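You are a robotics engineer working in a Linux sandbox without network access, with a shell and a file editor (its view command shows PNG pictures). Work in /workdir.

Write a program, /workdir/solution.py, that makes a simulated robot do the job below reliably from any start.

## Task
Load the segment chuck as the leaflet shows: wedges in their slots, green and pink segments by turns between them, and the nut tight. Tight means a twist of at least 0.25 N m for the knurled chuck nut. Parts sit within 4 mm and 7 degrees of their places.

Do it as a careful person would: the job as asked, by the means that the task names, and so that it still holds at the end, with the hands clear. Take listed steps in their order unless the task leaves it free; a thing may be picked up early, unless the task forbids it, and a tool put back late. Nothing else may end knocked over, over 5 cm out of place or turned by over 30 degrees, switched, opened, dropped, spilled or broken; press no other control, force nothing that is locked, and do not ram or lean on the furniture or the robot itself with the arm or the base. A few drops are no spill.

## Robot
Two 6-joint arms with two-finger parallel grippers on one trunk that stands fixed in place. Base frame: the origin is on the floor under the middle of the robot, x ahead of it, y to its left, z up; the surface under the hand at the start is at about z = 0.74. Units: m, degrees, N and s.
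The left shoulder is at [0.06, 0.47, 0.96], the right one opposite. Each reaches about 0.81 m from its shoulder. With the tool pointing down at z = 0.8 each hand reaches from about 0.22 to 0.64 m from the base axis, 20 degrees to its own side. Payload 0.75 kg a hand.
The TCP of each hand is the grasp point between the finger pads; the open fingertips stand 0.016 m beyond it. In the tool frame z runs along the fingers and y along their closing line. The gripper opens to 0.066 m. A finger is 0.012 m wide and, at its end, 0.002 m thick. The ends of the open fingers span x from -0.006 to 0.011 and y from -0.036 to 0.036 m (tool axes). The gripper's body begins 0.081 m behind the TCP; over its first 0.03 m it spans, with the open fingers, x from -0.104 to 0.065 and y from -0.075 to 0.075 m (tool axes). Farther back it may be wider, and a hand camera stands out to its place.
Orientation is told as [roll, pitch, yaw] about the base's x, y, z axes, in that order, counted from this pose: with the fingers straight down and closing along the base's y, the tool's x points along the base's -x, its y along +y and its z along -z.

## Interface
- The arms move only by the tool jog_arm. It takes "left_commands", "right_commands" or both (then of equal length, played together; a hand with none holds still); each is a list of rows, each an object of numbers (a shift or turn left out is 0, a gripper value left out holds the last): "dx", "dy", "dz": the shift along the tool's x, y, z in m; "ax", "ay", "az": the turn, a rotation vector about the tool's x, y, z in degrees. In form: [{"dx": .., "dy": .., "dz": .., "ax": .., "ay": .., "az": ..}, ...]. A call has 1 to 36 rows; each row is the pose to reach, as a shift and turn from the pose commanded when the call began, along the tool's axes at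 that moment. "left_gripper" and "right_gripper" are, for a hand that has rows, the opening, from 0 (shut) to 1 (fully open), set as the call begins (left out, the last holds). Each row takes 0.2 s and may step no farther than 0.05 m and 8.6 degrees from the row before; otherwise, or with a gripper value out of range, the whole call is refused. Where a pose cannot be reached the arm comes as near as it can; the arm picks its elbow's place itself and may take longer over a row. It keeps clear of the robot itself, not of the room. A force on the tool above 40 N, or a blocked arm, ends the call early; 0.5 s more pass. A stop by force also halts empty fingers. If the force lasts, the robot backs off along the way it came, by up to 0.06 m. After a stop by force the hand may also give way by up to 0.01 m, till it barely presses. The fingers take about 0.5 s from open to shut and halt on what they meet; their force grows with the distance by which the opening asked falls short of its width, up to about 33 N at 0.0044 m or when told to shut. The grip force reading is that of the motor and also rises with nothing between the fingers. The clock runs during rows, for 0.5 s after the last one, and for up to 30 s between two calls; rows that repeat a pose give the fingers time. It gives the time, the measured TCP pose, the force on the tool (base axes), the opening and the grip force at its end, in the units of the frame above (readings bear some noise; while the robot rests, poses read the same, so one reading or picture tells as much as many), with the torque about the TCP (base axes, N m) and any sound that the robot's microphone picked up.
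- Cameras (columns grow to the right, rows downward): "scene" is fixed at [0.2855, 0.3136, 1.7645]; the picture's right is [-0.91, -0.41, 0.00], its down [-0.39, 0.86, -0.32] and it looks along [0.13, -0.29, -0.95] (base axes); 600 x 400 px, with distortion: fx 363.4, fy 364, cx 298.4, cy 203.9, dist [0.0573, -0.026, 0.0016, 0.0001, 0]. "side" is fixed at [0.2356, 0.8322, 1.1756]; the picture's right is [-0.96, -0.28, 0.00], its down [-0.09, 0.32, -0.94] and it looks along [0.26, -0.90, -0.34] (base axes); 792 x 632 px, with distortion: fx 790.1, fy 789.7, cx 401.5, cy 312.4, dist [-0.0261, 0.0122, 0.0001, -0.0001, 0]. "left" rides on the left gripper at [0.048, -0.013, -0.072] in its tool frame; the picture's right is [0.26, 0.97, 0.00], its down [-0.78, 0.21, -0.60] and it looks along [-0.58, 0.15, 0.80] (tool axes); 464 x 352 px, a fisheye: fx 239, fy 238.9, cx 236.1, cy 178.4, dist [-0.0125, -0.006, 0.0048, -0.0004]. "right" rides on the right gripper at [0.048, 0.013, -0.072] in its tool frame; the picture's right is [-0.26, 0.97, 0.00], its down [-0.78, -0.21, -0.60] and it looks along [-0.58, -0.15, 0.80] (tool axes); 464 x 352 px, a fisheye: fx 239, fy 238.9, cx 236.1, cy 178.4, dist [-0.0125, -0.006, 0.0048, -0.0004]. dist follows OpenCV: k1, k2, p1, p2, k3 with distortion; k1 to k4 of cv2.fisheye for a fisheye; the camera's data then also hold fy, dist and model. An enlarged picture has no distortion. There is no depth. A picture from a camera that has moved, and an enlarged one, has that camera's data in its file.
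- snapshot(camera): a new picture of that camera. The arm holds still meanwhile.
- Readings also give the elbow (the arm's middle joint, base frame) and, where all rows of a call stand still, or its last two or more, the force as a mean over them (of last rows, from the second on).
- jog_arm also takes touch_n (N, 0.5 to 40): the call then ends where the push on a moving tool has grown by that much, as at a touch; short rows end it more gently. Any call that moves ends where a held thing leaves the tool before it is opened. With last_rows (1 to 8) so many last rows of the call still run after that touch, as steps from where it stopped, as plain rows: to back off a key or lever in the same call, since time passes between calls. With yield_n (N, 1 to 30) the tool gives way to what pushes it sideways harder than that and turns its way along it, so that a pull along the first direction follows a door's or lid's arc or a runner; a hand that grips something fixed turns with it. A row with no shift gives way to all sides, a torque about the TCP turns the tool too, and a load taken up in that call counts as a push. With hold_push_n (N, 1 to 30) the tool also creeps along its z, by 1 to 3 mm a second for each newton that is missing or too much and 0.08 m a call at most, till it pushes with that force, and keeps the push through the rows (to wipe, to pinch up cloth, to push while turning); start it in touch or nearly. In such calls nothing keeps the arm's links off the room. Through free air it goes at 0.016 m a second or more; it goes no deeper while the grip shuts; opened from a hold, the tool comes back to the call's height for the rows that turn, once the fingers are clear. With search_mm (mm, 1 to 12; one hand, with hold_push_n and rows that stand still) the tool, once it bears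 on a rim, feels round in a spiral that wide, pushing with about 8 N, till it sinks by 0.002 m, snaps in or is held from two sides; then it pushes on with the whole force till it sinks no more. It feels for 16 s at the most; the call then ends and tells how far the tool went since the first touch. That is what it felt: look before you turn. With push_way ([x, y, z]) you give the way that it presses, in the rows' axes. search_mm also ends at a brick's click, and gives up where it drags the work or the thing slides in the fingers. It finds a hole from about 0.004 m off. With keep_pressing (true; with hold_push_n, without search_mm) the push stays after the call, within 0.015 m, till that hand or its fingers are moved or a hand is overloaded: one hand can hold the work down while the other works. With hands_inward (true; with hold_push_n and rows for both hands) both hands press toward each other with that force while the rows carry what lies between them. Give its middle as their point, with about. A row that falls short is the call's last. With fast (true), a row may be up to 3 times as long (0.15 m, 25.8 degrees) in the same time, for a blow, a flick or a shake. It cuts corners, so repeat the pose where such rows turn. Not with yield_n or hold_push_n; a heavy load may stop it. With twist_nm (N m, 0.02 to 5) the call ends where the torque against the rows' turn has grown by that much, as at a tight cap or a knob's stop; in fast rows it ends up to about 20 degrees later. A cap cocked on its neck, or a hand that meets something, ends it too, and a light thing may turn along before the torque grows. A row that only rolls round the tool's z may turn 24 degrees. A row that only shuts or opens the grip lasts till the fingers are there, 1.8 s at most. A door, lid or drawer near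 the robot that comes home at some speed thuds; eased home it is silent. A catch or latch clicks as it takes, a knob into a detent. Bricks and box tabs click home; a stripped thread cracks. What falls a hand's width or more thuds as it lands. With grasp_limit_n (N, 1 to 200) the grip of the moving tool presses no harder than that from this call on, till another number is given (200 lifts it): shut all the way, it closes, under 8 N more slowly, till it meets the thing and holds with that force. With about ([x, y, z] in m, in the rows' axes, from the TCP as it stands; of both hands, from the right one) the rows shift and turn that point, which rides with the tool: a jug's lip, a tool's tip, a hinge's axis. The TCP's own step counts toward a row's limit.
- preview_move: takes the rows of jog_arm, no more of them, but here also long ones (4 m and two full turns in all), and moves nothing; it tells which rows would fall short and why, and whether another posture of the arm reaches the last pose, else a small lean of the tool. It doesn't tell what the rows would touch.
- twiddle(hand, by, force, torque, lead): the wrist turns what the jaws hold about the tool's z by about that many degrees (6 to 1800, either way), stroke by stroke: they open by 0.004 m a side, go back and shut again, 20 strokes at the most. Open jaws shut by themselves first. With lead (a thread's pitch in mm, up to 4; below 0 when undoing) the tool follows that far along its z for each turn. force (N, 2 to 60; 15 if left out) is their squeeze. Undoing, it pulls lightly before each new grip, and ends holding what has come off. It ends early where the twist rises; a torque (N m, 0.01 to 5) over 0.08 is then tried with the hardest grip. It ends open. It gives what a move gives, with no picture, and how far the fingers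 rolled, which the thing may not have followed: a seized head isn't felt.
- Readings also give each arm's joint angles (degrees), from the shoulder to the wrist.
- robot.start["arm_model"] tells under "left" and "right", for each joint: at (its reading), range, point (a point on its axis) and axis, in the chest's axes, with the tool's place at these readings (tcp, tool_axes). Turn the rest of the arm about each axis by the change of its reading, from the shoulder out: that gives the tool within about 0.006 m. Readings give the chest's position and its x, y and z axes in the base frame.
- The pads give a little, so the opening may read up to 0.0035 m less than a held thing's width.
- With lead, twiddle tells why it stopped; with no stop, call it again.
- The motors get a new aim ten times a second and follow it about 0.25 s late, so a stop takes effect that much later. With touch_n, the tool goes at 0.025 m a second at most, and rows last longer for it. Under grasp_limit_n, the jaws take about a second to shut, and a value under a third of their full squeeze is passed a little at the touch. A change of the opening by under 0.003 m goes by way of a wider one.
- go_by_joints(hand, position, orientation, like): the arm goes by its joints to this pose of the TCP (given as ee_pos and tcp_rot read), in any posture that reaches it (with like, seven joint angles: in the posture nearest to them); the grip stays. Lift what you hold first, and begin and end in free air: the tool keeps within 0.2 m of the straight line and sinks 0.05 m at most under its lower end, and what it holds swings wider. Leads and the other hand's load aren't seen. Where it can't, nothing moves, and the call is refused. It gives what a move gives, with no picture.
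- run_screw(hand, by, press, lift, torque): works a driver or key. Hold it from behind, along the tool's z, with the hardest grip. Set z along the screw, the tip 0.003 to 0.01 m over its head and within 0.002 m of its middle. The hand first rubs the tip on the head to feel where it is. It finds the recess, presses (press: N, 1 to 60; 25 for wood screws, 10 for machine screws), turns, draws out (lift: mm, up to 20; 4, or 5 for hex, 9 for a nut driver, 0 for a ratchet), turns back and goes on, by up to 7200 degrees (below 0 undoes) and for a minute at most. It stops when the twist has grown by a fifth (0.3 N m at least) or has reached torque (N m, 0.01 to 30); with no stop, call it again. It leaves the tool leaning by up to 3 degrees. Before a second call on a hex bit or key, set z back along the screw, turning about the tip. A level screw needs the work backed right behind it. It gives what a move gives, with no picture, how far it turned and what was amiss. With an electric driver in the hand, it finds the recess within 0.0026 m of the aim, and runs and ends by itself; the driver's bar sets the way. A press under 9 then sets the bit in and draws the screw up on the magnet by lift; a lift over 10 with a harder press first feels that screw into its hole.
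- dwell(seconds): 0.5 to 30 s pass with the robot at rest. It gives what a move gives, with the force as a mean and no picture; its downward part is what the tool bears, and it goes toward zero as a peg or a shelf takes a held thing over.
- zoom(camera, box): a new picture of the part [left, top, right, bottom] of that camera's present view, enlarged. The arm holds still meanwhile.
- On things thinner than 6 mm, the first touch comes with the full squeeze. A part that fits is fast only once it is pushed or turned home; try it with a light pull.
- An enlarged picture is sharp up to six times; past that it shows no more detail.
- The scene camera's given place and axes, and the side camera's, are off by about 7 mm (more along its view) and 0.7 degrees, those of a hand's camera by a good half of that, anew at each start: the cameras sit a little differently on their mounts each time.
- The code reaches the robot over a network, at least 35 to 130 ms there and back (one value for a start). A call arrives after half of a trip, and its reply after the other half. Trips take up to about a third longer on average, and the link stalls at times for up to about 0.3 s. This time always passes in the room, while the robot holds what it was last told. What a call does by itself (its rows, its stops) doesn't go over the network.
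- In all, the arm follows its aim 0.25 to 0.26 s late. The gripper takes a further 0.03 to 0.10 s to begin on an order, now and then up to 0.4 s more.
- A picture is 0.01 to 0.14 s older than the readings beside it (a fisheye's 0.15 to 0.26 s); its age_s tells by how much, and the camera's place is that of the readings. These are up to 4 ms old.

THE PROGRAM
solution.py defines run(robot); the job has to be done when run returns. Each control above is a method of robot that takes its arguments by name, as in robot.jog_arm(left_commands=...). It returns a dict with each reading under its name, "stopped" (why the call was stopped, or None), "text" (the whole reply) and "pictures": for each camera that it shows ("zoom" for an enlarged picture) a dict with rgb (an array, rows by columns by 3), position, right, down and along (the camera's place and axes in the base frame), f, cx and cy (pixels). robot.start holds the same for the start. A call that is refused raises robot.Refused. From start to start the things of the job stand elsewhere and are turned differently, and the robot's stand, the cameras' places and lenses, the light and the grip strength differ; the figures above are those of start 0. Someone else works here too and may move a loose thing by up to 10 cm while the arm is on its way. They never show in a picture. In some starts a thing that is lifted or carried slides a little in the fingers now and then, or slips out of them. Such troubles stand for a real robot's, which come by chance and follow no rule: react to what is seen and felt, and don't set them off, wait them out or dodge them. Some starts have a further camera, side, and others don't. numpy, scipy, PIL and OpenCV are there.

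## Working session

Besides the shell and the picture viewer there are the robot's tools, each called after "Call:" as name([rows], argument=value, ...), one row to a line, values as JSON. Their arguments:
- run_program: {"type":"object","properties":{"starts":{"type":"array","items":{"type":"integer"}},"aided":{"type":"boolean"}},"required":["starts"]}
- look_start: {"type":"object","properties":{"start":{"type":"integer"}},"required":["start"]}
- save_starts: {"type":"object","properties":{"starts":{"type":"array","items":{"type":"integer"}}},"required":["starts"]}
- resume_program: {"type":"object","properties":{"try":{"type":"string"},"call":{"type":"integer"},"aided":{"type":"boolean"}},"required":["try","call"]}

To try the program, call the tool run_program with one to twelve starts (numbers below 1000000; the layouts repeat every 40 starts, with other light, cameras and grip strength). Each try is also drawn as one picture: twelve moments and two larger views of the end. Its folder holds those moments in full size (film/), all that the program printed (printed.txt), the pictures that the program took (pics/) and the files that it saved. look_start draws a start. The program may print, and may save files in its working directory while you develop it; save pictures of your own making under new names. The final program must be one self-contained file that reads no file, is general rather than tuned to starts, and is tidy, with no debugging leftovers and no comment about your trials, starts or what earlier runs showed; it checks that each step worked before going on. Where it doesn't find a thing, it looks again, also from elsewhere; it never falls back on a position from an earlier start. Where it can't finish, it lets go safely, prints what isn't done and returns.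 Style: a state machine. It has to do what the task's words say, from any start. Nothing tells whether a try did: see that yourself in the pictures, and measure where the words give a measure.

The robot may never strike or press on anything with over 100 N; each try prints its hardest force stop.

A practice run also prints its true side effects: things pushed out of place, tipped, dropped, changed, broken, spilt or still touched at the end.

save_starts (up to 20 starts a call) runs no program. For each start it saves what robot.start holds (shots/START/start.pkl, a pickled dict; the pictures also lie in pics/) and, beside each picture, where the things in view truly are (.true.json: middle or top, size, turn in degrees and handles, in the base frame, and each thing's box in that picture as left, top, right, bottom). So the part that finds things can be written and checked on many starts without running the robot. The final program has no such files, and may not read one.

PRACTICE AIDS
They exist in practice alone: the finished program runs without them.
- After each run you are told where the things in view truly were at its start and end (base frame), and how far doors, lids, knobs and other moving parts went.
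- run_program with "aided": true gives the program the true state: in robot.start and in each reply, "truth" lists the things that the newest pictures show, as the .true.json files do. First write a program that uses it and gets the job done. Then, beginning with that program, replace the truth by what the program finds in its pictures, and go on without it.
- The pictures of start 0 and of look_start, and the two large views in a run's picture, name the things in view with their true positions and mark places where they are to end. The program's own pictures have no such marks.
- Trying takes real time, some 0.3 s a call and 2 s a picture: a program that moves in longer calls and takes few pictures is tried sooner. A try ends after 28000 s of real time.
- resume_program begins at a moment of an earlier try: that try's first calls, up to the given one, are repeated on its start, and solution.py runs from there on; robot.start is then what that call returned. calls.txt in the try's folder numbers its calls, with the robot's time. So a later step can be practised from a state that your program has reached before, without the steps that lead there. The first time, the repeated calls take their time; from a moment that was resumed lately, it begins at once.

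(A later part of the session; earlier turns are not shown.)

Call:
run_program(starts=[312,313,314,315,316,317,318,319,320,321,322,323], aided=true)

```text
start 312: the program ran to its end; ended at 847 s after 520 calls; force stops 0; side effects: none; picture: runs/031_start312/film.png
truly, at the start (base frame, m): chuck body middle [0.419, -0.045, 0.787], turned 116.0 degrees; brass wedge middle [0.517, -0.227, 0.755], turned -4.0 degrees; coarse grinding segment middle [0.506, 0.154, 0.782], turned 175.0 degrees; brass wedge middle [0.541, -0.279, 0.755], turned -10.0 degrees; fine grinding segment middle [0.341, 0.157, 0.782], turned 107.0 degrees; brass wedge middle [0.575, -0.333, 0.755], turned 18.0 degrees; coarse grinding segment middle [0.59, 0.226, 0.782], turned 175.0 degrees; brass wedge middle [0.347, -0.233, 0.755], turned -99.0 degrees; fine grinding segment middle [0.426, 0.229, 0.782], turned 171.0 degrees; brass wedge middle [0.426, -0.278, 0.755], turned 86.0 degrees; coarse grinding segment middle [0.502, 0.398, 0.782], turned -177.0 degrees; brass wedge middle [0.383, -0.443, 0.755], turned -8.0 degrees; fine grinding segment middle [0.493, 0.296, 0.782], turned 155.0 degrees; clamp plate middle [0.393, 0.372, 0.753], turned -2.0 degrees; thrust collar middle [0.601, -0.467, 0.744], turned 67.0 degrees; knurled chuck nut middle [0.322, -0.363, 0.749], turned 63.0 degrees
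truly, at the end (base frame, m): chuck body middle [0.359, -0.018, 0.787], turned 123.0 degrees; brass wedge middle [0.424, -0.015, 0.771], turned 3.0 degrees; coarse grinding segment middle [0.356, 0.06, 0.798], turned 93.0 degrees; brass wedge middle [0.325, 0.036, 0.771], turned 122.0 degrees; fine grinding segment middle [0.425, 0.024, 0.798], turned 33.0 degrees; brass wedge middle [0.389, 0.039, 0.771], turned 63.0 degrees; coarse grinding segment middle [0.294, -0.06, 0.798], turned -148.0 degrees; brass wedge middle [0.394, -0.071, 0.771], turned -57.0 degrees; fine grinding segment middle [0.364, -0.094, 0.798], turned -87.0 degrees; brass wedge middle [0.33, -0.074, 0.771], turned -117.0 degrees; coarse grinding segment middle [0.429, -0.052, 0.798], turned -27.0 degrees; brass wedge middle [0.295, -0.021, 0.771], turned -177.0 degrees; fine grinding segment middle [0.291, 0.017, 0.798], turned 153.0 degrees; clamp plate middle [0.36, -0.018, 0.799], turned 45.0 degrees; thrust collar middle [0.36, -0.017, 0.816], turned 122.0 degrees; knurled chuck nut middle [0.359, -0.018, 0.83], turned 100.0 degrees
Done: the nut is tight at 0.38 N m.; END pgpgpg [1.7 1. ] ok;

start 313: the program ran to its end; ended at 1169 s after 749 calls; force stops 0; side effects: none; picture: runs/031_start313/film.png
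truly, at the start (base frame, m): chuck body middle [0.465, 0.015, 0.787], turned 169.0 degrees; brass wedge middle [0.546, -0.172, 0.755], turned -1.0 degrees; coarse grinding segment middle [0.473, 0.203, 0.782], turned 165.0 degrees; brass wedge middle [0.482, -0.162, 0.755], turned -81.0 degrees; fine grinding segment middle [0.36, 0.206, 0.782], turned 177.0 degrees; brass wedge middle [0.549, -0.331, 0.755], turned -32.0 degrees; coarse grinding segment middle [0.573, 0.191, 0.782], turned 115.0 degrees; brass wedge middle [0.381, -0.144, 0.755], turned 7.0 degrees; fine grinding segment middle [0.48, 0.302, 0.782], turned -163.0 degrees; brass wedge middle [0.445, -0.254, 0.755], turned -2.0 degrees; coarse grinding segment middle [0.594, 0.367, 0.782], turned 169.0 degrees; brass wedge middle [0.401, -0.367, 0.755], turned 2.0 degrees; fine grinding segment middle [0.447, 0.388, 0.782], turned -165.0 degrees; clamp plate middle [0.32, 0.419, 0.753], turned -38.0 degrees; thrust collar middle [0.311, 0.004, 0.744], turned 106.0 degrees; knurled chuck nut middle [0.279, -0.227, 0.749], turned 82.0 degrees
truly, at the end (base frame, m): chuck body middle [0.38, 0.001, 0.787], turned 164.0 degrees; brass wedge middle [0.364, 0.063, 0.771], turned 104.0 degrees; coarse grinding segment middle [0.359, -0.074, 0.798], turned -106.0 degrees; brass wedge middle [0.334, -0.044, 0.771], turned -135.0 degrees; fine grinding segment middle [0.306, -0.019, 0.798], turned -166.0 degrees; brass wedge middle [0.427, 0.045, 0.771], turned 44.0 degrees; coarse grinding segment middle [0.455, 0.019, 0.798], turned 14.0 degrees; brass wedge middle [0.395, -0.061, 0.771], turned -76.0 degrees; fine grinding segment middle [0.434, -0.054, 0.798], turned -46.0 degrees; brass wedge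 middle [0.442, -0.017, 0.771], turned -15.0 degrees; coarse grinding segment middle [0.327, 0.056, 0.798], turned 134.0 degrees; brass wedge middle [0.318, 0.019, 0.771], turned 164.0 degrees; fine grinding segment middle [0.402, 0.075, 0.798], turned 74.0 degrees; clamp plate middle [0.38, 0.0, 0.799], turned 68.0 degrees; thrust collar middle [0.38, 0.001, 0.816], turned 32.0 degrees; knurled chuck nut middle [0.38, 0.001, 0.83], turned 55.0 degrees
 thing left the tool; the comm; Trouble: the right arm stopped in row 5 (right hand): the held thing left the tool; the co; Done: the nut is tight at 0.40 N m.; END pgpgpg [1.7 1. ] BAD pink:1mm/180;

start 314: the program ran to its end; ended at 1049 s after 655 calls; force stops 0; side effects: none; picture: runs/031_start314/film.png
truly, at the start (base frame, m): chuck body middle [0.524, -0.155, 0.787], turned -126.0 degrees; brass wedge middle [0.62, -0.348, 0.755], turned 16.0 degrees; coarse grinding segment middle [0.567, 0.047, 0.782], turned 175.0 degrees; brass wedge middle [0.67, -0.43, 0.755], turned 16.0 degrees; fine grinding segment middle [0.501, 0.033, 0.782], turned 179.0 degrees; brass wedge middle [0.624, -0.498, 0.755], turned -6.0 degrees; coarse grinding segment middle [0.638, 0.114, 0.782], turned 135.0 degrees; brass wedge middle [0.54, -0.327, 0.755], turned 3.0 degrees; fine grinding segment middle [0.429, 0.039, 0.782], turned -36.0 degrees; brass wedge middle [0.388, -0.35, 0.755], turned -5.0 degrees; coarse grinding segment middle [0.735, 0.203, 0.782], turned 110.0 degrees; brass wedge middle [0.444, -0.524, 0.755], turned 129.0 degrees; fine grinding segment middle [0.549, 0.277, 0.782], turned 175.0 degrees; clamp plate middle [0.397, 0.175, 0.753], turned -11.0 degrees; thrust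 collar middle [0.373, -0.475, 0.744], turned -122.0 degrees; knurled chuck nut middle [0.519, -0.42, 0.749], turned 61.0 degrees
truly, at the end (base frame, m): chuck body middle [0.37, -0.022, 0.787], turned -126.0 degrees; brass wedge middle [0.408, 0.03, 0.771], turned 54.0 degrees; coarse grinding segment middle [0.377, 0.054, 0.798], turned 85.0 degrees; brass wedge middle [0.343, 0.036, 0.771], turned 115.0 degrees; fine grinding segment middle [0.364, -0.1, 0.798], turned -95.0 degrees; brass wedge middle [0.434, -0.029, 0.771], turned -6.0 degrees; coarse grinding segment middle [0.3, -0.055, 0.798], turned -155.0 degrees; brass wedge middle [0.306, -0.016, 0.771], turned 175.0 degrees; fine grinding segment middle [0.441, 0.009, 0.798], turned 24.0 degrees; brass wedge middle [0.397, -0.08, 0.771], turned -66.0 degrees; coarse grinding segment middle [0.434, -0.067, 0.798], turned -36.0 degrees; brass wedge middle [0.334, -0.074, 0.771], turned -124.0 degrees; fine grinding segment middle [0.308, 0.022, 0.798], turned 144.0 degrees; clamp plate middle [0.37, -0.023, 0.799], turned -67.0 degrees; thrust collar middle [0.371, -0.023, 0.816], turned -28.0 degrees; knurled chuck nut middle [0.37, -0.022, 0.83], turned -125.0 degrees
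Trouble: the right arm stopped in row 4 (right hand): the held thing left the tool; the co; Done: the nut is tight at 0.50 N m.; END pgpgpg [2.3 2. ] ok;

start 315: the program ran to its end; ended at 854 s after 501 calls; force stops 0; side effects: none; picture: runs/031_start315/film.png
truly, at the start (base frame, m): chuck body middle [0.368, -0.126, 0.787], turned 82.0 degrees; brass wedge middle [0.532, -0.168, 0.755], turned 20.0 degrees; coarse grinding segment middle [0.552, -0.016, 0.782], turned 169.0 degrees; brass wedge middle [0.5, -0.365, 0.755], turned -38.0 degrees; fine grinding segment middle [0.44, 0.083, 0.782], turned -12.0 degrees; brass wedge middle [0.502, -0.462, 0.755], turned -5.0 degrees; coarse grinding segment middle [0.523, 0.122, 0.782], turned -156.0 degrees; brass wedge middle [0.348, -0.292, 0.755], turned 26.0 degrees; fine grinding segment middle [0.414, 0.175, 0.782], turned 149.0 degrees; brass wedge middle [0.406, -0.394, 0.755], turned -21.0 degrees; coarse grinding segment middle [0.512, 0.22, 0.782], turned -153.0 degrees; brass wedge middle [0.388, -0.467, 0.755], turned -1.0 degrees; fine grinding segment middle [0.423, 0.296, 0.782], turned 116.0 degrees; clamp plate middle [0.279, 0.135, 0.753], turned 8.0 degrees; thrust collar middle [0.546, -0.226, 0.744], turned 126.0 degrees; knurled chuck nut middle [0.417, -0.279, 0.749], turned -170.0 degrees
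truly, at the end (base frame, m): chuck body middle [0.347, -0.038, 0.787], turned 82.0 degrees; brass wedge middle [0.356, 0.025, 0.771], turned 82.0 degrees; coarse grinding segment middle [0.301, -0.1, 0.798], turned -127.0 degrees; brass wedge middle [0.406, -0.013, 0.771], turned 22.0 degrees; fine grinding segment middle [0.377, -0.109, 0.798], turned -67.0 degrees; brass wedge middle [0.297, 0.002, 0.771], turned 142.0 degrees; coarse grinding segment middle [0.319, 0.033, 0.798], turned 112.0 degrees; brass wedge middle [0.288, -0.062, 0.771], turned -157.0 degrees; fine grinding segment middle [0.271, -0.028, 0.798], turned 173.0 degrees; brass wedge middle [0.339, -0.101, 0.771], turned -97.0 degrees; coarse grinding segment middle [0.424, -0.049, 0.798], turned -7.0 degrees; brass wedge middle [0.398, -0.077, 0.771], turned -37.0 degrees; fine grinding segment middle [0.395, 0.023, 0.798], turned 53.0 degrees; clamp plate middle [0.347, -0.037, 0.799], turned 118.0 degrees; thrust collar middle [0.347, -0.037, 0.816], turned 147.0 degrees; knurled chuck nut middle [0.347, -0.038, 0.83], turned 84.0 degrees
Trouble: the wedge does not show as it should.; Done: the nut is tight at 0.48 N m.; END gpgpgp [1.9 1. ] ok;

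start 316: the program ran to its end; ended at 937 s after 576 calls; force stops 0; side effects: none; picture: runs/031_start316/film.png
truly, at the start (base frame, m): chuck body middle [0.557, 0.041, 0.787], turned -180.0 degrees; brass wedge middle [0.621, -0.124, 0.755], turned -22.0 degrees; coarse grinding segment middle [0.61, 0.199, 0.782], turned 146.0 degrees; brass wedge middle [0.601, -0.228, 0.755], turned 22.0 degrees; fine grinding segment middle [0.524, 0.193, 0.782], turned -171.0 degrees; brass wedge middle [0.595, -0.342, 0.755], turned -12.0 degrees; coarse grinding segment middle [0.586, 0.313, 0.782], turned 178.0 degrees; brass wedge middle [0.492, -0.131, 0.755], turned -145.0 degrees; fine grinding segment middle [0.511, 0.294, 0.782], turned 84.0 degrees; brass wedge middle [0.404, -0.121, 0.755], turned -10.0 degrees; coarse grinding segment middle [0.614, 0.404, 0.782], turned -156.0 degrees; brass wedge middle [0.508, -0.323, 0.755], turned 24.0 degrees; fine grinding segment middle [0.495, 0.384, 0.782], turned 2.0 degrees; clamp plate middle [0.389, 0.433, 0.753], turned -164.0 degrees; thrust collar middle [0.388, 0.138, 0.744], turned -70.0 degrees; knurled chuck nut middle [0.403, -0.202, 0.749], turned 76.0 degrees
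truly, at the end (base frame, m): chuck body middle [0.377, -0.01, 0.787], turned 178.0 degrees; brass wedge middle [0.411, 0.045, 0.771], turned 58.0 degrees; coarse grinding segment middle [0.444, -0.051, 0.798], turned -32.0 degrees; brass wedge middle [0.442, -0.013, 0.771], turned -2.0 degrees; fine grinding segment middle [0.312, 0.03, 0.798], turned 148.0 degrees; brass wedge middle [0.344, -0.064, 0.771], turned -121.0 degrees; coarse grinding segment middle [0.38, 0.066, 0.798], turned 88.0 degrees; brass wedge middle [0.408, -0.066, 0.771], turned -62.0 degrees; fine grinding segment middle [0.446, 0.026, 0.798], turned 28.0 degrees; brass wedge middle [0.348, 0.047, 0.771], turned 118.0 degrees; coarse grinding segment middle [0.31, -0.048, 0.798], turned -152.0 degrees; brass wedge middle [0.313, -0.008, 0.771], turned 178.0 degrees; fine grinding segment middle [0.375, -0.088, 0.798], turned -91.0 degrees; clamp plate middle [0.378, -0.011, 0.799], turned -109.0 degrees; thrust collar middle [0.378, -0.011, 0.816], turned -16.0 degrees; knurled chuck nut middle [0.377, -0.01, 0.83], turned -170.0 degrees
Done: the nut is tight at 0.43 N m.; END gpgpgp [2.2 1. ] ok;

start 317: the program ran to its end; ended at 1007 s after 614 calls; force stops 0; side effects: none; picture: runs/031_start317/film.png
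truly, at the start (base frame, m): chuck body middle [0.463, -0.072, 0.787], turned -102.0 degrees; brass wedge middle [0.532, -0.229, 0.755], turned 2.0 degrees; coarse grinding segment middle [0.553, 0.106, 0.782], turned -145.0 degrees; brass wedge middle [0.585, -0.317, 0.755], turned 15.0 degrees; fine grinding segment middle [0.478, 0.118, 0.782], turned 16.0 degrees; brass wedge middle [0.559, -0.405, 0.755], turned 34.0 degrees; coarse grinding segment middle [0.592, 0.218, 0.782], turned -76.0 degrees; brass wedge middle [0.461, -0.258, 0.755], turned 16.0 degrees; fine grinding segment middle [0.499, 0.229, 0.782], turned 179.0 degrees; brass wedge middle [0.476, -0.316, 0.755], turned -5.0 degrees; coarse grinding segment middle [0.593, 0.317, 0.782], turned -142.0 degrees; brass wedge middle [0.403, -0.422, 0.755], turned -43.0 degrees; fine grinding segment middle [0.498, 0.367, 0.782], turned -155.0 degrees; clamp plate middle [0.335, 0.167, 0.753], turned -72.0 degrees; thrust collar middle [0.675, -0.496, 0.744], turned -122.0 degrees; knurled chuck nut middle [0.3, -0.272, 0.749], turned 58.0 degrees
truly, at the end (base frame, m): chuck body middle [0.365, -0.02, 0.787], turned -100.0 degrees; brass wedge middle [0.376, 0.043, 0.771], turned 80.0 degrees; coarse grinding segment middle [0.316, -0.08, 0.798], turned -131.0 degrees; brass wedge middle [0.425, 0.002, 0.771], turned 20.0 degrees; fine grinding segment middle [0.393, -0.092, 0.798], turned -71.0 degrees; brass wedge middle [0.316, 0.021, 0.771], turned 139.0 degrees; coarse grinding segment middle [0.442, -0.033, 0.798], turned -9.0 degrees; brass wedge middle [0.415, -0.061, 0.771], turned -40.0 degrees; fine grinding segment middle [0.289, -0.008, 0.798], turned 169.0 degrees; brass wedge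 middle [0.306, -0.042, 0.771], turned -160.0 degrees; coarse grinding segment middle [0.34, 0.053, 0.798], turned 109.0 degrees; brass wedge middle [0.354, -0.084, 0.771], turned -100.0 degrees; fine grinding segment middle [0.415, 0.039, 0.798], turned 49.0 degrees; clamp plate middle [0.365, -0.021, 0.799], turned -123.0 degrees; thrust collar middle [0.366, -0.02, 0.816], turned -63.0 degrees; knurled chuck nut middle [0.365, -0.02, 0.83], turned -146.0 degrees
Done: the nut is tight at 0.41 N m.; END pgpgpg [1.7 1. ] ok;

start 318: the program ran to its end; ended at 836 s after 544 calls; force stops 0; side effects: none; picture: runs/031_start318/film.png
truly, at the start (base frame, m): chuck body middle [0.475, -0.051, 0.787], turned -94.0 degrees; brass wedge middle [0.624, -0.238, 0.755], turned 5.0 degrees; coarse grinding segment middle [0.513, 0.148, 0.782], turned -9.0 degrees; brass wedge middle [0.52, -0.292, 0.755], turned -72.0 degrees; fine grinding segment middle [0.455, 0.11, 0.782], turned -179.0 degrees; brass wedge middle [0.536, -0.398, 0.755], turned -3.0 degrees; coarse grinding segment middle [0.585, 0.242, 0.782], turned -68.0 degrees; brass wedge middle [0.399, -0.201, 0.755], turned -4.0 degrees; fine grinding segment middle [0.46, 0.238, 0.782], turned 147.0 degrees; brass wedge middle [0.326, -0.213, 0.755], turned 19.0 degrees; coarse grinding segment middle [0.695, 0.231, 0.782], turned -89.0 degrees; brass wedge middle [0.464, -0.43, 0.755], turned -1.0 degrees; fine grinding segment middle [0.471, 0.39, 0.782], turned 166.0 degrees; clamp plate middle [0.348, 0.192, 0.753], turned -12.0 degrees; thrust collar middle [0.629, -0.387, 0.744], turned 102.0 degrees; knurled chuck nut middle [0.445, -0.37, 0.749], turned 148.0 degrees
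truly, at the end (base frame, m): chuck body middle [0.35, -0.003, 0.787], turned -88.0 degrees; brass wedge middle [0.405, 0.031, 0.771], turned 31.0 degrees; coarse grinding segment middle [0.428, 0.0, 0.798], turned 1.0 degrees; brass wedge middle [0.407, -0.033, 0.771], turned -28.0 degrees; fine grinding segment middle [0.392, -0.068, 0.798], turned -58.0 degrees; brass wedge middle [0.294, 0.028, 0.771], turned 152.0 degrees; coarse grinding segment middle [0.315, -0.072, 0.798], turned -117.0 degrees; brass wedge middle [0.349, 0.062, 0.771], turned 92.0 degrees; fine grinding segment middle [0.388, 0.064, 0.798], turned 61.0 degrees; brass wedge middle [0.296, -0.037, 0.771], turned -148.0 degrees; coarse grinding segment middle [0.311, 0.063, 0.798], turned 122.0 degrees; brass wedge middle [0.353, -0.067, 0.771], turned -88.0 degrees; fine grinding segment middle [0.273, -0.006, 0.798], turned -178.0 degrees; clamp plate middle [0.35, -0.003, 0.799], turned 32.0 degrees; thrust collar middle [0.351, -0.003, 0.816], turned 159.0 degrees; knurled chuck nut middle [0.35, -0.003, 0.83], turned -9.0 degrees
Done: the nut is tight at 0.37 N m.; END pgpgpg [2.2 1. ] ok;

start 319: the program ran to its end; ended at 940 s after 575 calls; force stops 0; side effects: none; picture: runs/031_start319/film.png
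truly, at the start (base frame, m): chuck body middle [0.583, -0.011, 0.787], turned -3.0 degrees; brass wedge middle [0.669, -0.19, 0.755], turned -37.0 degrees; coarse grinding segment middle [0.577, 0.179, 0.782], turned -163.0 degrees; brass wedge middle [0.609, -0.275, 0.755], turned -1.0 degrees; fine grinding segment middle [0.46, 0.163, 0.782], turned -30.0 degrees; brass wedge middle [0.578, -0.351, 0.755], turned 40.0 degrees; coarse grinding segment middle [0.576, 0.306, 0.782], turned 165.0 degrees; brass wedge middle [0.54, -0.154, 0.755], turned -6.0 degrees; fine grinding segment middle [0.452, 0.292, 0.782], turned -164.0 degrees; brass wedge middle [0.419, -0.215, 0.755], turned -62.0 degrees; coarse grinding segment middle [0.665, 0.38, 0.782], turned -165.0 degrees; brass wedge middle [0.524, -0.267, 0.755], turned 6.0 degrees; fine grinding segment middle [0.626, 0.266, 0.782], turned 179.0 degrees; clamp plate middle [0.387, 0.017, 0.753], turned -92.0 degrees; thrust collar middle [0.416, -0.463, 0.744], turned -140.0 degrees; knurled chuck nut middle [0.404, -0.321, 0.749], turned 38.0 degrees
truly, at the end (base frame, m): chuck body middle [0.388, -0.027, 0.787], turned -5.0 degrees; brass wedge middle [0.424, 0.026, 0.771], turned 55.0 degrees; coarse grinding segment middle [0.318, -0.061, 0.798], turned -155.0 degrees; brass wedge middle [0.452, -0.032, 0.771], turned -5.0 degrees; fine grinding segment middle [0.458, 0.005, 0.798], turned 25.0 degrees; brass wedge middle [0.351, -0.08, 0.771], turned -124.0 degrees; coarse grinding segment middle [0.394, 0.049, 0.798], turned 85.0 degrees; brass wedge middle [0.361, 0.03, 0.771], turned 115.0 degrees; fine grinding segment middle [0.325, 0.016, 0.798], turned 145.0 degrees; brass wedge middle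 [0.325, -0.022, 0.771], turned 175.0 degrees; coarse grinding segment middle [0.452, -0.07, 0.798], turned -35.0 degrees; brass wedge middle [0.415, -0.085, 0.771], turned -65.0 degrees; fine grinding segment middle [0.382, -0.104, 0.798], turned -95.0 degrees; clamp plate middle [0.387, -0.028, 0.799], turned -63.0 degrees; thrust collar middle [0.387, -0.028, 0.816], turned 177.0 degrees; knurled chuck nut middle [0.388, -0.027, 0.83], turned -121.0 degrees
Trouble: the right arm stopped in row 5 (right hand): the held thing left the tool; the co; Done: the nut is tight at 0.46 N m.; END pgpgpg [1.5 1. ] ok;

start 320: the program ran to its end; ended at 925 s after 568 calls; force stops 0; side effects: none; picture: runs/031_start320/film.png
truly, at the start (base frame, m): chuck body middle [0.514, -0.072, 0.787], turned -78.0 degrees; brass wedge middle [0.609, -0.229, 0.755], turned -8.0 degrees; coarse grinding segment middle [0.564, 0.107, 0.782], turned 49.0 degrees; brass wedge middle [0.549, -0.29, 0.755], turned 63.0 degrees; fine grinding segment middle [0.42, 0.099, 0.782], turned -175.0 degrees; brass wedge middle [0.607, -0.374, 0.755], turned -11.0 degrees; coarse grinding segment middle [0.646, 0.234, 0.782], turned 171.0 degrees; brass wedge middle [0.462, -0.237, 0.755], turned -76.0 degrees; fine grinding segment middle [0.573, 0.205, 0.782], turned -137.0 degrees; brass wedge middle [0.45, -0.312, 0.755], turned -11.0 degrees; coarse grinding segment middle [0.622, 0.363, 0.782], turned 153.0 degrees; brass wedge middle [0.324, -0.273, 0.755], turned -10.0 degrees; fine grinding segment middle [0.435, 0.316, 0.782], turned -93.0 degrees; clamp plate middle [0.361, 0.225, 0.753], turned 177.0 degrees; thrust collar middle [0.34, -0.158, 0.744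], turned 49.0 degrees; knurled chuck nut middle [0.436, -0.393, 0.749], turned 60.0 degrees
truly, at the end (base frame, m): chuck body middle [0.356, 0.0, 0.787], turned -76.0 degrees; brass wedge middle [0.402, 0.045, 0.771], turned 44.0 degrees; coarse grinding segment middle [0.431, 0.017, 0.798], turned 13.0 degrees; brass wedge middle [0.418, -0.018, 0.771], turned -17.0 degrees; fine grinding segment middle [0.377, 0.073, 0.798], turned 74.0 degrees; brass wedge middle [0.34, 0.062, 0.771], turned 105.0 degrees; coarse grinding segment middle [0.336, -0.074, 0.798], turned -106.0 degrees; brass wedge middle [0.311, -0.045, 0.771], turned -136.0 degrees; fine grinding segment middle [0.41, -0.056, 0.798], turned -46.0 degrees; brass wedge middle [0.372, -0.061, 0.771], turned -76.0 degrees; coarse grinding segment middle [0.301, 0.054, 0.798], turned 134.0 degrees; brass wedge middle [0.294, 0.017, 0.771], turned 164.0 degrees; fine grinding segment middle [0.281, -0.021, 0.798], turned -166.0 degrees; clamp plate middle [0.356, 0.0, 0.799], turned 88.0 degrees; thrust collar middle [0.356, 0.0, 0.816], turned 5.0 degrees; knurled chuck nut middle [0.356, 0.0, 0.83], turned -23.0 degrees
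Done: the nut is tight at 0.43 N m.; END pgpgpg [2.3 1. ] ok;

start 321: the program ran to its end; ended at 444 s after 382 calls; force stops 0; side effects: none; picture: runs/031_start321/film.png
truly, at the start (base frame, m): chuck body middle [0.411, 0.049, 0.787], turned -140.0 degrees; brass wedge middle [0.537, -0.132, 0.755], turned -158.0 degrees; coarse grinding segment middle [0.528, 0.222, 0.782], turned -90.0 degrees; brass wedge middle [0.522, -0.195, 0.755], turned 5.0 degrees; fine grinding segment middle [0.395, 0.255, 0.782], turned -167.0 degrees; brass wedge middle [0.595, -0.293, 0.755], turned -13.0 degrees; coarse grinding segment middle [0.529, 0.29, 0.782], turned 180.0 degrees; brass wedge middle [0.411, -0.134, 0.755], turned -1.0 degrees; fine grinding segment middle [0.293, 0.243, 0.782], turned 167.0 degrees; brass wedge middle [0.373, -0.208, 0.755], turned -68.0 degrees; coarse grinding segment middle [0.522, 0.392, 0.782], turned -153.0 degrees; brass wedge middle [0.467, -0.29, 0.755], turned -148.0 degrees; fine grinding segment middle [0.423, 0.382, 0.782], turned -167.0 degrees; clamp plate middle [0.3, 0.425, 0.753], turned -27.0 degrees; thrust collar middle [0.469, -0.385, 0.744], turned -14.0 degrees; knurled chuck nut middle [0.271, -0.228, 0.749], turned 66.0 degrees
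truly, at the end (base frame, m): chuck body middle [0.411, 0.049, 0.787], turned -140.0 degrees; brass wedge middle [0.537, -0.132, 0.755], turned -158.0 degrees; coarse grinding segment middle [0.528, 0.222, 0.782], turned -90.0 degrees; brass wedge middle [0.522, -0.195, 0.755], turned 5.0 degrees; fine grinding segment middle [0.395, 0.255, 0.782], turned -167.0 degrees; brass wedge middle [0.595, -0.293, 0.755], turned -13.0 degrees; coarse grinding segment middle [0.529, 0.29, 0.782], turned 180.0 degrees; brass wedge middle [0.411, -0.134, 0.755], turned -1.0 degrees; fine grinding segment middle [0.293, 0.243, 0.782], turned 167.0 degrees; brass wedge middle [0.373, -0.208, 0.755], turned -68.0 degrees; coarse grinding segment middle [0.522, 0.392, 0.782], turned -153.0 degrees; brass wedge middle [0.467, -0.29, 0.755], turned -148.0 degrees; fine grinding segment middle [0.423, 0.382, 0.782], turned -167.0 degrees; clamp plate middle [0.3, 0.425, 0.753], turned -27.0 degrees; thrust collar middle [0.469, -0.385, 0.744], turned -14.0 degrees; knurled chuck nut middle [0.271, -0.228, 0.749], turned 66.0 degrees
k does not show as it should.; Not done: 6 wedge not in place, 3 green not in place, 3 pink not in place, 1 plate not in; END ---pp-  BAD wedge:165mm/78 green:136mm/160 wedge:207mm/85 pink:141mm/123;

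start 322: the program ran to its end; ended at 912 s after 573 calls; force stops 0; side effects: none; picture: runs/031_start322/film.png
truly, at the start (base frame, m): chuck body middle [0.469, -0.046, 0.787], turned -116.0 degrees; brass wedge middle [0.61, -0.227, 0.755], turned 10.0 degrees; coarse grinding segment middle [0.543, 0.142, 0.782], turned -166.0 degrees; brass wedge middle [0.555, -0.308, 0.755], turned -110.0 degrees; fine grinding segment middle [0.452, 0.137, 0.782], turned -173.0 degrees; brass wedge middle [0.529, -0.431, 0.755], turned -98.0 degrees; coarse grinding segment middle [0.695, 0.181, 0.782], turned 148.0 degrees; brass wedge middle [0.49, -0.242, 0.755], turned 8.0 degrees; fine grinding segment middle [0.331, 0.144, 0.782], turned 173.0 degrees; brass wedge middle [0.337, -0.255, 0.755], turned -21.0 degrees; coarse grinding segment middle [0.54, 0.324, 0.782], turned -167.0 degrees; brass wedge middle [0.461, -0.431, 0.755], turned 2.0 degrees; fine grinding segment middle [0.478, 0.341, 0.782], turned -178.0 degrees; clamp plate middle [0.367, 0.297, 0.753], turned 107.0 degrees; thrust collar middle [0.649, -0.361, 0.744], turned 120.0 degrees; knurled chuck nut middle [0.339, -0.369, 0.749], turned -122.0 degrees
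truly, at the end (base frame, m): chuck body middle [0.352, -0.013, 0.787], turned -112.0 degrees; brass wedge middle [0.377, 0.047, 0.771], turned 68.0 degrees; coarse grinding segment middle [0.291, -0.061, 0.798], turned -143.0 degrees; brass wedge middle [0.392, -0.063, 0.771], turned -52.0 degrees; fine grinding segment middle [0.282, 0.017, 0.798], turned 157.0 degrees; brass wedge middle [0.328, -0.072, 0.771], turned -112.0 degrees; coarse grinding segment middle [0.423, -0.042, 0.798], turned -22.0 degrees; brass wedge middle [0.416, -0.004, 0.771], turned 8.0 degrees; fine grinding segment middle [0.364, -0.089, 0.798], turned -82.0 degrees; brass wedge middle [0.314, 0.038, 0.771], turned 128.0 degrees; coarse grinding segment middle [0.342, 0.063, 0.798], turned 97.0 degrees; brass wedge middle [0.289, -0.021, 0.771], turned -172.0 degrees; fine grinding segment middle [0.414, 0.034, 0.798], turned 38.0 degrees; clamp plate middle [0.352, -0.013, 0.799], turned 169.0 degrees; thrust collar middle [0.352, -0.012, 0.816], turned 161.0 degrees; knurled chuck nut middle [0.352, -0.013, 0.83], turned 165.0 degrees
ouble: the wedge does not show as it should.; Trouble: the left arm stopped in row 12 (left hand): the held thing left the tool; the com; Done: the nut is tight at 0.44 N m.; END pgpgpg [2.1 1. ] ok;

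start 323: the program ran to its end; ended at 1068 s after 670 calls; force stops 0; side effects: none; picture: runs/031_start323/film.png
truly, at the start (base frame, m): chuck body middle [0.51, -0.098, 0.787], turned -93.0 degrees; brass wedge middle [0.613, -0.287, 0.755], turned -16.0 degrees; coarse grinding segment middle [0.598, 0.083, 0.782], turned 127.0 degrees; brass wedge middle [0.595, -0.337, 0.755], turned -1.0 degrees; fine grinding segment middle [0.414, 0.068, 0.782], turned -167.0 degrees; brass wedge middle [0.582, -0.388, 0.755], turned 3.0 degrees; coarse grinding segment middle [0.707, 0.195, 0.782], turned -159.0 degrees; brass wedge middle [0.521, -0.266, 0.755], turned 5.0 degrees; fine grinding segment middle [0.61, 0.207, 0.782], turned 177.0 degrees; brass wedge middle [0.498, -0.362, 0.755], turned -30.0 degrees; coarse grinding segment middle [0.609, 0.303, 0.782], turned -173.0 degrees; brass wedge middle [0.508, -0.49, 0.755], turned 46.0 degrees; fine grinding segment middle [0.547, 0.198, 0.782], turned -41.0 degrees; clamp plate middle [0.396, 0.301, 0.753], turned 68.0 degrees; thrust collar middle [0.369, -0.202, 0.744], turned -127.0 degrees; knurled chuck nut middle [0.393, -0.354, 0.749], turned 78.0 degrees
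truly, at the end (base frame, m): chuck body middle [0.391, -0.029, 0.787], turned -94.0 degrees; brass wedge middle [0.449, 0.0, 0.771], turned 26.0 degrees; coarse grinding segment middle [0.435, 0.035, 0.798], turned 55.0 degrees; brass wedge middle [0.395, 0.036, 0.771], turned 86.0 degrees; fine grinding segment middle [0.467, -0.034, 0.798], turned -3.0 degrees; brass wedge middle [0.444, -0.065, 0.771], turned -34.0 degrees; coarse grinding segment middle [0.426, -0.098, 0.798], turned -64.0 degrees; brass wedge middle [0.387, -0.093, 0.771], turned -92.0 degrees; fine grinding segment middle [0.348, -0.093, 0.798], turned -124.0 degrees; brass wedge middle [0.337, 0.007, 0.771], turned 147.0 degrees; coarse grinding segment middle [0.313, -0.024, 0.798], turned 176.0 degrees; brass wedge middle [0.333, -0.057, 0.771], turned -154.0 degrees; fine grinding segment middle [0.357, 0.04, 0.798], turned 116.0 degrees; clamp plate middle [0.391, -0.029, 0.799], turned 131.0 degrees; thrust collar middle [0.392, -0.028, 0.816], turned -147.0 degrees; knurled chuck nut middle [0.391, -0.029, 0.83], turned -49.0 degrees
Done: the nut is tight at 0.37 N m.; END gpgpgp [1.4 2. ] ok;
```

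```bash
cd /workdir && ls runs/031_start321 | head -20; head -c 3500 runs/031_start321/out.txt; echo ------; cat dev/hooks.py
```

```text
calls.txt
film
film.png
find_011.jpg
find_027.jpg
find_043.jpg
find_059.jpg
find_075.jpg
find_091.jpg
find_107.jpg
find_123.jpg
find_139.jpg
find_155.jpg
find_171.jpg
find_187.jpg
find_203.jpg
find_219.jpg
find_235.jpg
find_251.jpg
find_267.jpg
== survey t=0 c0 
    mv c1 18r to [230.1 636.  242.7] err [-0.  -3.9 -7.3] dq [ 95.2 -27.9  47.8  -0.  -21.   50.1] eq [ 0.24  1.16  0.51 -1.11  0.25  0.81] F [-1.4, -2.3, -2.1] g 65.7
    mv c2 20r to [ 229.  -635.6  240.2] err [-1.1  4.5 -9.8] dq [-105.9  -39.    56.8    0.1  -18.8  -60.6] eq [-0.5   1.13  1.03  1.32 -0.14 -0.92] F [-0.6, 2.9, -1.4] g 65.9
  found 15 [] missing {} hints [] unsure False lost False chuck [0.395, 0.038] edge 0.179 1.9s
== search t=9.6 c11 
== calibrate t=9.6 c11 
    mv c12 19r to [300.   88.3 198.3] err [ 3.  -0.4  8.3] dq [-103.4   40.5  -38.7    1.1   -3.7  -31.8] eq [-0.23 -0.99 -0.1   1.25 -0.29 -0.9 ] F [-2.3, 4.1, -0.6] g 65.7
  look 1 c13 l  NOFIT 0.4s
Trouble: the chuck does not show as it should.
== recover t=18.0 c13 
    mv c16 7r to [300.2  87.5 228.7] err [-0.2  0.   0.1] dq [ 0.  -1.4 -3.8 -0.   5.2  0.1] eq [-0.01 -0.12  0.16 -0.03 -0.18 -0.1 ] F [-0.3, 0.1, -2.0] g 65.7
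== survey t=23.2 c17 
    mv c18 19r to [230.1 636.4 245.7] err [-0.  -3.5 -4.3] dq [103.4 -39.3  42.2  -1.2  -1.3  31.8] eq [ 0.56  0.57  0.39 -1.42  0.26  1.3 ] F [-0.9, -2.5, -1.9] g 65.7
  found 15 [] missing {} hints [] unsure False lost False chuck [0.395, 0.038] edge 0.179 2.0s
== search t=27.6 c27 
== calibrate t=27.6 c27 
    mv c28 19r to [299.3  85.8 195.8] err [ 2.3 -2.9  5.8] dq [-103.7   41.1  -38.5    1.4   -3.8  -32.2] eq [-0.53 -0.4  -0.52  1.39 -0.26 -1.44] F [-2.3, 4.2, -0.8] g 65.7
  look 2 c29 l  NOFIT 0.5s
Trouble: the chuck does not show as it should.
== recover t=36.3 c29 
    mv c32 7r to [299.5  85.1 226.3] err [-0.  -0.2  0.3] dq [ 0.  -1.4 -3.7 -0.   5.1  0.1] eq [-0.01  0.02 -0.08 -0.01  0.06  0.39] F [-0.4, -0.3, -2.3] g 65.7
== survey t=41.6 c33 
    mv c34 19r to [230.1 635.2 245. ] err [ 0.  -4.7 -5. ] dq [103.7 -39.9  42.6  -1.4  -1.4  31.9] eq [ 0.12  0.36  0.7  -1.12  0.05  0.69] F [-1.5, -1.0, -0.6] g 65.7
  found 15 [] missing {} hints [] unsure False lost False chuck [0.395, 0.038] edge 0.179 1.6s
== search t=46.0 c43 
== calibrate t=46.0 c43 
    mv c44 19r to [301.6  87.2 196.5] err [ 4.6 -1.5  6.5] dq [-103.3   41.3  -38.9    1.1   -3.5  -31.6] eq [-0.14 -0.33 -0.77  1.27  0.08 -0.91] F [-3.1, 3.7, -0.9] g 65.7
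  look 3 c45 l  NOFIT 0.4s
Trouble: the chuck does not show as it should.
== recover t=54.2 c45 
    mv c48 7r to [302.1  85.3 226.4] err [ 0.4 -1.4 -0.3] dq [ 0.  -1.4 -3.8 -0.   5.1  0.1] eq [-0.04  0.19 -0.23 -0.03 -0.1  -0.03] F [0.4, 0.0, -1.7] g 65.7
== survey t=59.4 c49 
    mv c50 19r to [228.8 634.6 244.7] err [-1.3 -5.3 -5.3] dq [103.3 -40.2  43.1  -1.2  -1.7  31.8] eq [ 0.49  0.04  1.03 -1.43 -0.05  1.03] F [-2.3, -2.6, -1.9] g 65.7
  found 15 [] missing {} hints [] unsure False lost False chuck [0.395, 0.038] edge 0.179 1.7s
== search t=63.8 c59 
== calibrate t=63.8 c59 
    mv c60 19r to [300.7  86.4 196.3] err [ 3.7 -2.3  6.3] dq [-103.6   41.6  -39.2    1.4   -3.4  -32. ] eq [-0.32 -0.25 -0.85  1.35  0.14 -0.72] F [-2.0, 3.5, -0.2] g 65.7
  look 4 c61 l  NOFIT 0.4s
Trouble: the chuck does not show as it should.
== recover t=71.9 c61 
    mv c64 7r to [300.4  86.4 225. ] err [-0.4  0.4 -1.7] dq [ 0.  -1.4 -3.8 -0.   5.1  0.1] eq [-0.02 -0.04  0.39  0.   -0.35 -0.13] F [0.5, 0.9, -1.5] g 65.7
== survey t=77.1 c65 
    mv c66 19r to [230.9 636.5 245.5] err [ 0.8 -3.4 -4.5] dq [103.5 -40.   42.4  -1.4  -1.4  31.7] eq [ 0.36  0.71  0.32 -1.32  0.2   1.17] F [-2.1, -1.1, -2.5] g 65.7
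  found 15 [] missing {} hints [] unsure False lost False chuck [0.395, 0.038] ed------


# ======== development hooks
import sys, pickle, time, os, traceback, io
np.set_printoptions(linewidth=200, suppress=True, precision=2)
_KIND={'chuck body':'chuck','brass wedge':'wedge','coarse grinding segment':'green','fine grinding segment':'pink','clamp plate':'plate','thrust collar':'collar','knurled chuck nut':'nut'}
def wrap(angle, period=2*np.pi): return (angle+period/2)%period-period/2
_LOG=[];_S=dict(t=0,n=0,calls=0,pic=0,lastpic={})
def _things(r):
    T=r.get('truth');return T['things'] if isinstance(T,dict) else T
class _Robot:
    def __init__(s,r): s._r=r;s.start=r.start;s.Refused=r.Refused;_LOG.append(('start',{},r.start))
    def __getattr__(s,n):
        f=getattr(s._r,n)
        def g(**k):
            r=f(**k);_S['calls']+=1;_S['t']=r.get('t',_S['t']);_S['last']=r
            if r.get('pictures'): _S['lastpic']=r
            _LOG.append((n,k,{a:b for a,b in r.items() if a!='pictures'}))
            if r.get('stopped') or 'sound' in r or 'heard' in r.get('text',''): print('  !! call',_S['calls'],r.get('stopped'),[l for l in r['text'].split('\n') if 'sound' in l or 'heard' in l])
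            return r
        return g
def _overlay(view,camera,bodies,k=1.5):
    im=cv2.resize((255*(view.rgb/255.)**.7).astype(np.uint8),None,fx=k,fy=k,interpolation=cv2.INTER_CUBIC)
    for b in bodies:
        P=visible_edges(view,camera,b,list(bodies))[0]
        if len(P):
            for p in view.project(apply(inverse(camera)@b.T,P)): cv2.circle(im,tuple(int(round(x)) for x in ((p+.5)*k-.5)),1,(255,0,255),-1)
    return im
def _u(d): return np.r_[d[:3]/MM,d[3:]/DEG].round(1)
_look=look;_fit=fit_edges;_learn=Arm.learn;_ml=measure_load;_pic=Arm.picture
def _learn2(a,fit):
    _S['fit']=fit;_S['d']=difference(a.camera,fit.camera);_learn(a,fit)
Arm.learn=_learn2
def _pic2(a):
    v=_pic(a);_S['view']=v;return v
Arm.picture=_pic2
def measure_load(a,b,v):
    T=a.load.T;h=a.hold;s=_ml(a,b,v);_S['load']=f'load {s:.2f} {_u(difference(T,a.load.T))}'+(' SLID' if h is not a.hold else '');return s
def look(a,b,focus=None,view=None):
    _S.update(fit=None,load='');_S['n']+=1;n=_S['n'];t0=time.process_time()
    before=pickle.dumps(dict(cam=a.camera,room=a.camera_spread(),mount=a.mount,gap=a.gap,load=a.load and (a.load.kind,a.load.T),bodies=[(x.kind,x.T,x in b.loose,x is focus) for x in b.bodies()]))
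    try: r=_look(a,b,focus,view)
    finally:
        v=_S['view'];f=_S['fit'];os.makedirs('looks',exist_ok=True)
        pickle.dump((pickle.loads(before),_S['lastpic']),open(f'looks/{n:03d}.pkl','wb'))
        v.riders=v.riders[:2]
        cv2.imwrite(f'looks/{n:03d}.jpg',_overlay(v,a.camera,b.bodies()+([a.load.at(a.tool@a.load.T)] if a.load else []))[...,::-1])
        print(f'  look {n} c{_S["calls"]} {a.side[0]}',_S['load'],'NOFIT' if f is None else f'cam {_u(_S["d"])} '+' '.join(f'{x.kind[:2]}{s:.2f}/{c:.0f}' for x,s,c in zip(f.bodies,f.support,f.counts) if c>25),f'{time.process_time()-t0:.1f}s')
    return r
_follow=Arm.follow
def _follow2(a,path,*x,**k):
    q0=a.q;_follow(a,path,*x,**k)
    e=a.tool[:3,3]-a.true_pose(path[-1])[:3,3]
    print(f'    mv c{_S["calls"]} {len(path)}r to {(a.tool[:3,3]/MM-(0,0,740)).round(1)} err {(e/MM).round(1)} dq {((path[-1]-q0)/DEG).round(1)} eq {((a.q-path[-1])/DEG).round(2)} F {_S["last"][a.side+"_force"]} g {a.gap/MM:.1f}'+(f' foot {((a.tool@a.load.T)[2,3]-.74)/MM:.1f}' if a.load else ''))
Arm.follow=_follow2
def _wrap(name):
    f=getattr(Job,name)
    def g(s):
        print(f'== {name} t={_S["t"]} c{_S["calls"]}',(s.pick.arm.side,s.pick.part.kind,s.pick.part.T[:2,3],s.pick.place,'lean',round(np.arccos(np.clip(-(s.pick.part.T@s.pick.tool)[2,2],-1,1))/DEG),'w',s.pick.width,'cost',round(s.pick.cost,1)) if name=='take' else '',flush=True)
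        return f(s)
    setattr(Job,name,g)
for _n in STATES if 'STATES' in globals() else [n for n in 'survey calibrate plan take push drag seat set_down start_nut reach_nut turn_nut tighten recover inspect finish give_up search'.split() if hasattr(Job,n)]: _wrap(_n)
_rec=Job.recover
_run0=Job.run
def _run1(s,state):
    def wrapped(st):
        def g():
            try: n=st()
            except Trouble: raise
            except Exception: print('EXC',traceback.format_exc().replace(chr(10),chr(10)+' '));raise
            return n and wrapped(n)
        return g
    s.recover=wrapped(lambda:Job.recover(s));_run0(s,wrapped(state))
Job.run=_run1
_ph=Job.press_home
def _ph2(s,arm,goal):
    r=_ph(s,arm,goal);print('  home',r,_u(difference(goal,arm.tool@arm.load.T)));return r
Job.press_home=_ph2
def _rel(b):
    T=_things(_S['lastpic']);c=[t for t in T if t['name']=='chuck body']
    if c:
        C=flat_pose(*c[0]['centre'][:2],c[0]['yaw']*DEG)
        print('  truth in chuck',' '.join(f"{_KIND[t['name']][:2]}(r{norm(p[:2])/MM:.0f} a{np.arctan2(p[1],p[0])/DEG:.0f} z{t['foot_top_z'][0]/MM-740:.0f} t{t['tilt']})" for t in T[1:] for p in [apply(inverse(C),t['centre'])] if norm(p[:2])<.11))
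_plan=Job.plan
def _plan2(s):
    if s.bench.seated:
        k,b=list(s.bench.seated.items())[-1];print('  seated',k,_u(difference(s.bench.place_pose(k),b.T)))
        if _S['lastpic'].get('truth'): _rel(s.bench)
    return _plan(s)
Job.plan=_plan2
_tv=top_view;_fp=find_parts;_tg=try_guess
def top_view(r):
    v=_tv(r);pickle.dump((dict(rgb=v.rgb,f=v.focus[0],cx=v.centre[0],cy=v.centre[1],position=v.told[:3,3],right=-Y,down=-X,along=-UP),_S['lastpic'].get('truth')),open(f'top_{_S["calls"]:03d}.pkl','wb'));return v
def _bstate(b):
    bd=lambda x:x and (x.kind,x.T.copy())
    return dict(chuck=bd(b.chuck),leaflet=bd(b.leaflet),edge=b.edge,loose=[bd(x) for x in b.loose],seated={k:bd(x) for k,x in b.seated.items()})
def find_parts(ss,b):
    old=b.bodies();st=_bstate(b);t0=time.process_time();h=_fp(ss,b)
    if len(ss)>1: pickle.dump((st,_S['n'],[s.camera for s in ss]),open(f'find_{_S["calls"]:03d}.pkl','wb'))
    ims=[_overlay(s.view,s.camera,b.bodies(),1.5 if len(ss)>1 else 1) for s in ss];cv2.imwrite(f'find_{_S["calls"]:03d}.jpg',np.hstack(ims)[...,::-1])
    new=[x for x in b.bodies() if x not in old]
    print('  found',len(new),[(x.kind,x.middle.round(3).tolist(),round(np.arccos(np.clip(x.T[2,2],-1,1))/DEG),x in b.loose) for x in new if len(ss)>1],'missing',dict(b.missing()),'hints',[p[:2].round(2).tolist() for p in h],'unsure',_S['job'].unsure,'lost',_S['job'].lost,'chuck',b.chuck and b.chuck.T[:2,3].round(3).tolist(),f'edge {b.edge:.3f} {time.process_time()-t0:.1f}s')
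    if len(ss)>1 and _S['lastpic'].get('truth'): print('  truth',[(_KIND[t['name']],t['centre'],t['tilt']) for t in _things(_S['lastpic']) if t['tilt']>3 or any(norm(x.middle-t['centre'])<.02 for x in new)])
    return h
def _end(j):
    r=j.robot.snapshot(camera='scene')
    if not r.get('truth'): return
    T=_things(r);c=T[0];C=flat_pose(*c['centre'][:2],c['yaw']*DEG);worst=[0,0];bad=[];cols={}
    for t in T[1:]:
        k=_KIND[t['name']];p=apply(inverse(C),t['centre']);a=np.arctan2(p[1],p[0])/DEG;o=30*(k in('green','pink'))
        n=round((a-o)/60);g=heading(np.array((n*60+o)*DEG))*dict(wedge=.064,green=.0775,pink=.0775).get(k,0)+UP*dict(wedge=.031,green=.058,pink=.058,plate=.059,collar=.076,nut=.090)[k]
        d=norm(p-g)/MM;e=np.hypot(t['tilt'],0 if k in ROUND else wrap((t['yaw']-c['yaw']-n*60-o)*DEG)/DEG)
        if d>3.5 or e>6: bad.append(f'{k}:{d:.0f}mm/{e:.0f}')
        else: worst=np.maximum(worst,(d,e))
        if o: cols[n%6]=k[0]
    print('END',''.join(cols.get(n,'-') for n in range(6)),worst.round(1) if len(bad)<15 else '','BAD' if bad else 'ok',*bad[:4])
_roll=Arm.roll
def _roll2(a,angle,*x,**k):
    r=_roll(a,angle,*x,**k);print(f'    roll c{_S["calls"]} {angle/DEG:.0f} q5 {a.q[5]/DEG:.0f} twist {a.twist:.2f} g {a.gap/MM:.1f} F {a.force}',r);return r
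Arm.roll=_roll2
def run(robot):
    old=sys.stdout;sys.stdout=open('out.txt','w',buffering=1)
    try:
        _S['job']=j=Job(_Robot(robot));j.run(j.survey);_end(j)
    except BaseException: print(traceback.format_exc())
    finally:
        sys.stdout=old;pickle.dump(_LOG,open('log.pkl','wb'))
        print(''.join(l[:90].strip()+'; ' for l in open('out.txt') if l[0] not in ' =')[-200:])
def _dump(j,name):
    bd=lambda b:b and (b.kind,b.T)
    d=dict(state=name,arms=[{k:(bd(v) if k=='load' else v) for k,v in vars(a).items() if k not in('robot','chain')} for a in j.arms],
      chuck=bd(j.bench.chuck),leaflet=j.bench.leaflet and j.bench.leaflet.T,edge=j.bench.edge,loose=[bd(b) for b in j.bench.loose],seated={k:bd(b) for k,b in j.bench.seated.items()},
      pick=j.pick and (j.pick.cost,j.arms.index(j.pick.arm),bd(j.pick.part),*j.pick[3:]),rest={k:v for k,v in vars(j).items() if k not in('robot','arms','bench','pick','recover')})
    os.makedirs('states',exist_ok=True);pickle.dump(d,open(f'states/{_S["calls"]}_{name}.pkl','wb'))
def _restore(robot,f):
    d=pickle.load(open(f,'rb'));j=Job.__new__(Job);j.unsure=False;vars(j).update(d['rest']);j.robot=robot;bd=lambda b:b and Body(*b)
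    st=pickle.load(open(f.split('/states')[0]+'/log.pkl','rb'))[0][2]
    j.arms=[];robot.start=st
    for v in d['arms']:
        a=Arm.__new__(Arm);vars(a).update(v);a.robot=robot;a.chain=Chain(st['arm_model'][a.side],st['chest position']);a.load=bd(v['load']);j.arms.append(a)
    b=j.bench=Bench();b.chuck=bd(d['chuck']);b.leaflet=None if d['leaflet'] is None else Body('leaflet',d['leaflet']);b.edge=d['edge']
    b.loose=[bd(x) for x in d['loose']];b.seated={k:bd(x) for k,x in d['seated'].items()}
    p=d['pick'];j.pick=p and Pick(p[0],j.arms[p[1]],min(b.bodies()+[bd(p[2])],key=lambda x:norm((x.T-p[2][1]).ravel())+(x.kind!=p[2][0])),*p[3:])
    _S['calls']=int(f.split('/')[-1].split('_')[0])
    return j,getattr(j,d['state'])
def _wrap2(name):
    f=getattr(Job,name)
    def g(s):
        _dump(s,name)
        if _S['t']>LIMIT: print('TIME LIMIT');return None
        return f(s)
    setattr(Job,name,g)
LIMIT=globals().get('LIMIT',1700)
for _n in [n for n in 'survey plan start_nut recover inspect seat set_down'.split() if hasattr(Job,n)]: _wrap2(_n)
if 'RESUME' in globals():
    def run(robot):
        old=sys.stdout;sys.stdout=open('out.txt','w',buffering=1)
        try:
            j,state=_restore(_Robot(robot),RESUME[min(RESUME,key=lambda t:abs(t-robot.start['t']))]);_S['job']=j;j.run(state);_end(j)
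        except BaseException: print(traceback.format_exc())
        finally:
            sys.stdout=old;pickle.dump(_LOG,open('log.pkl','wb'))
            print(''.join(l for l in open('out.txt') if l[0] not in ' =')[-600:])
```

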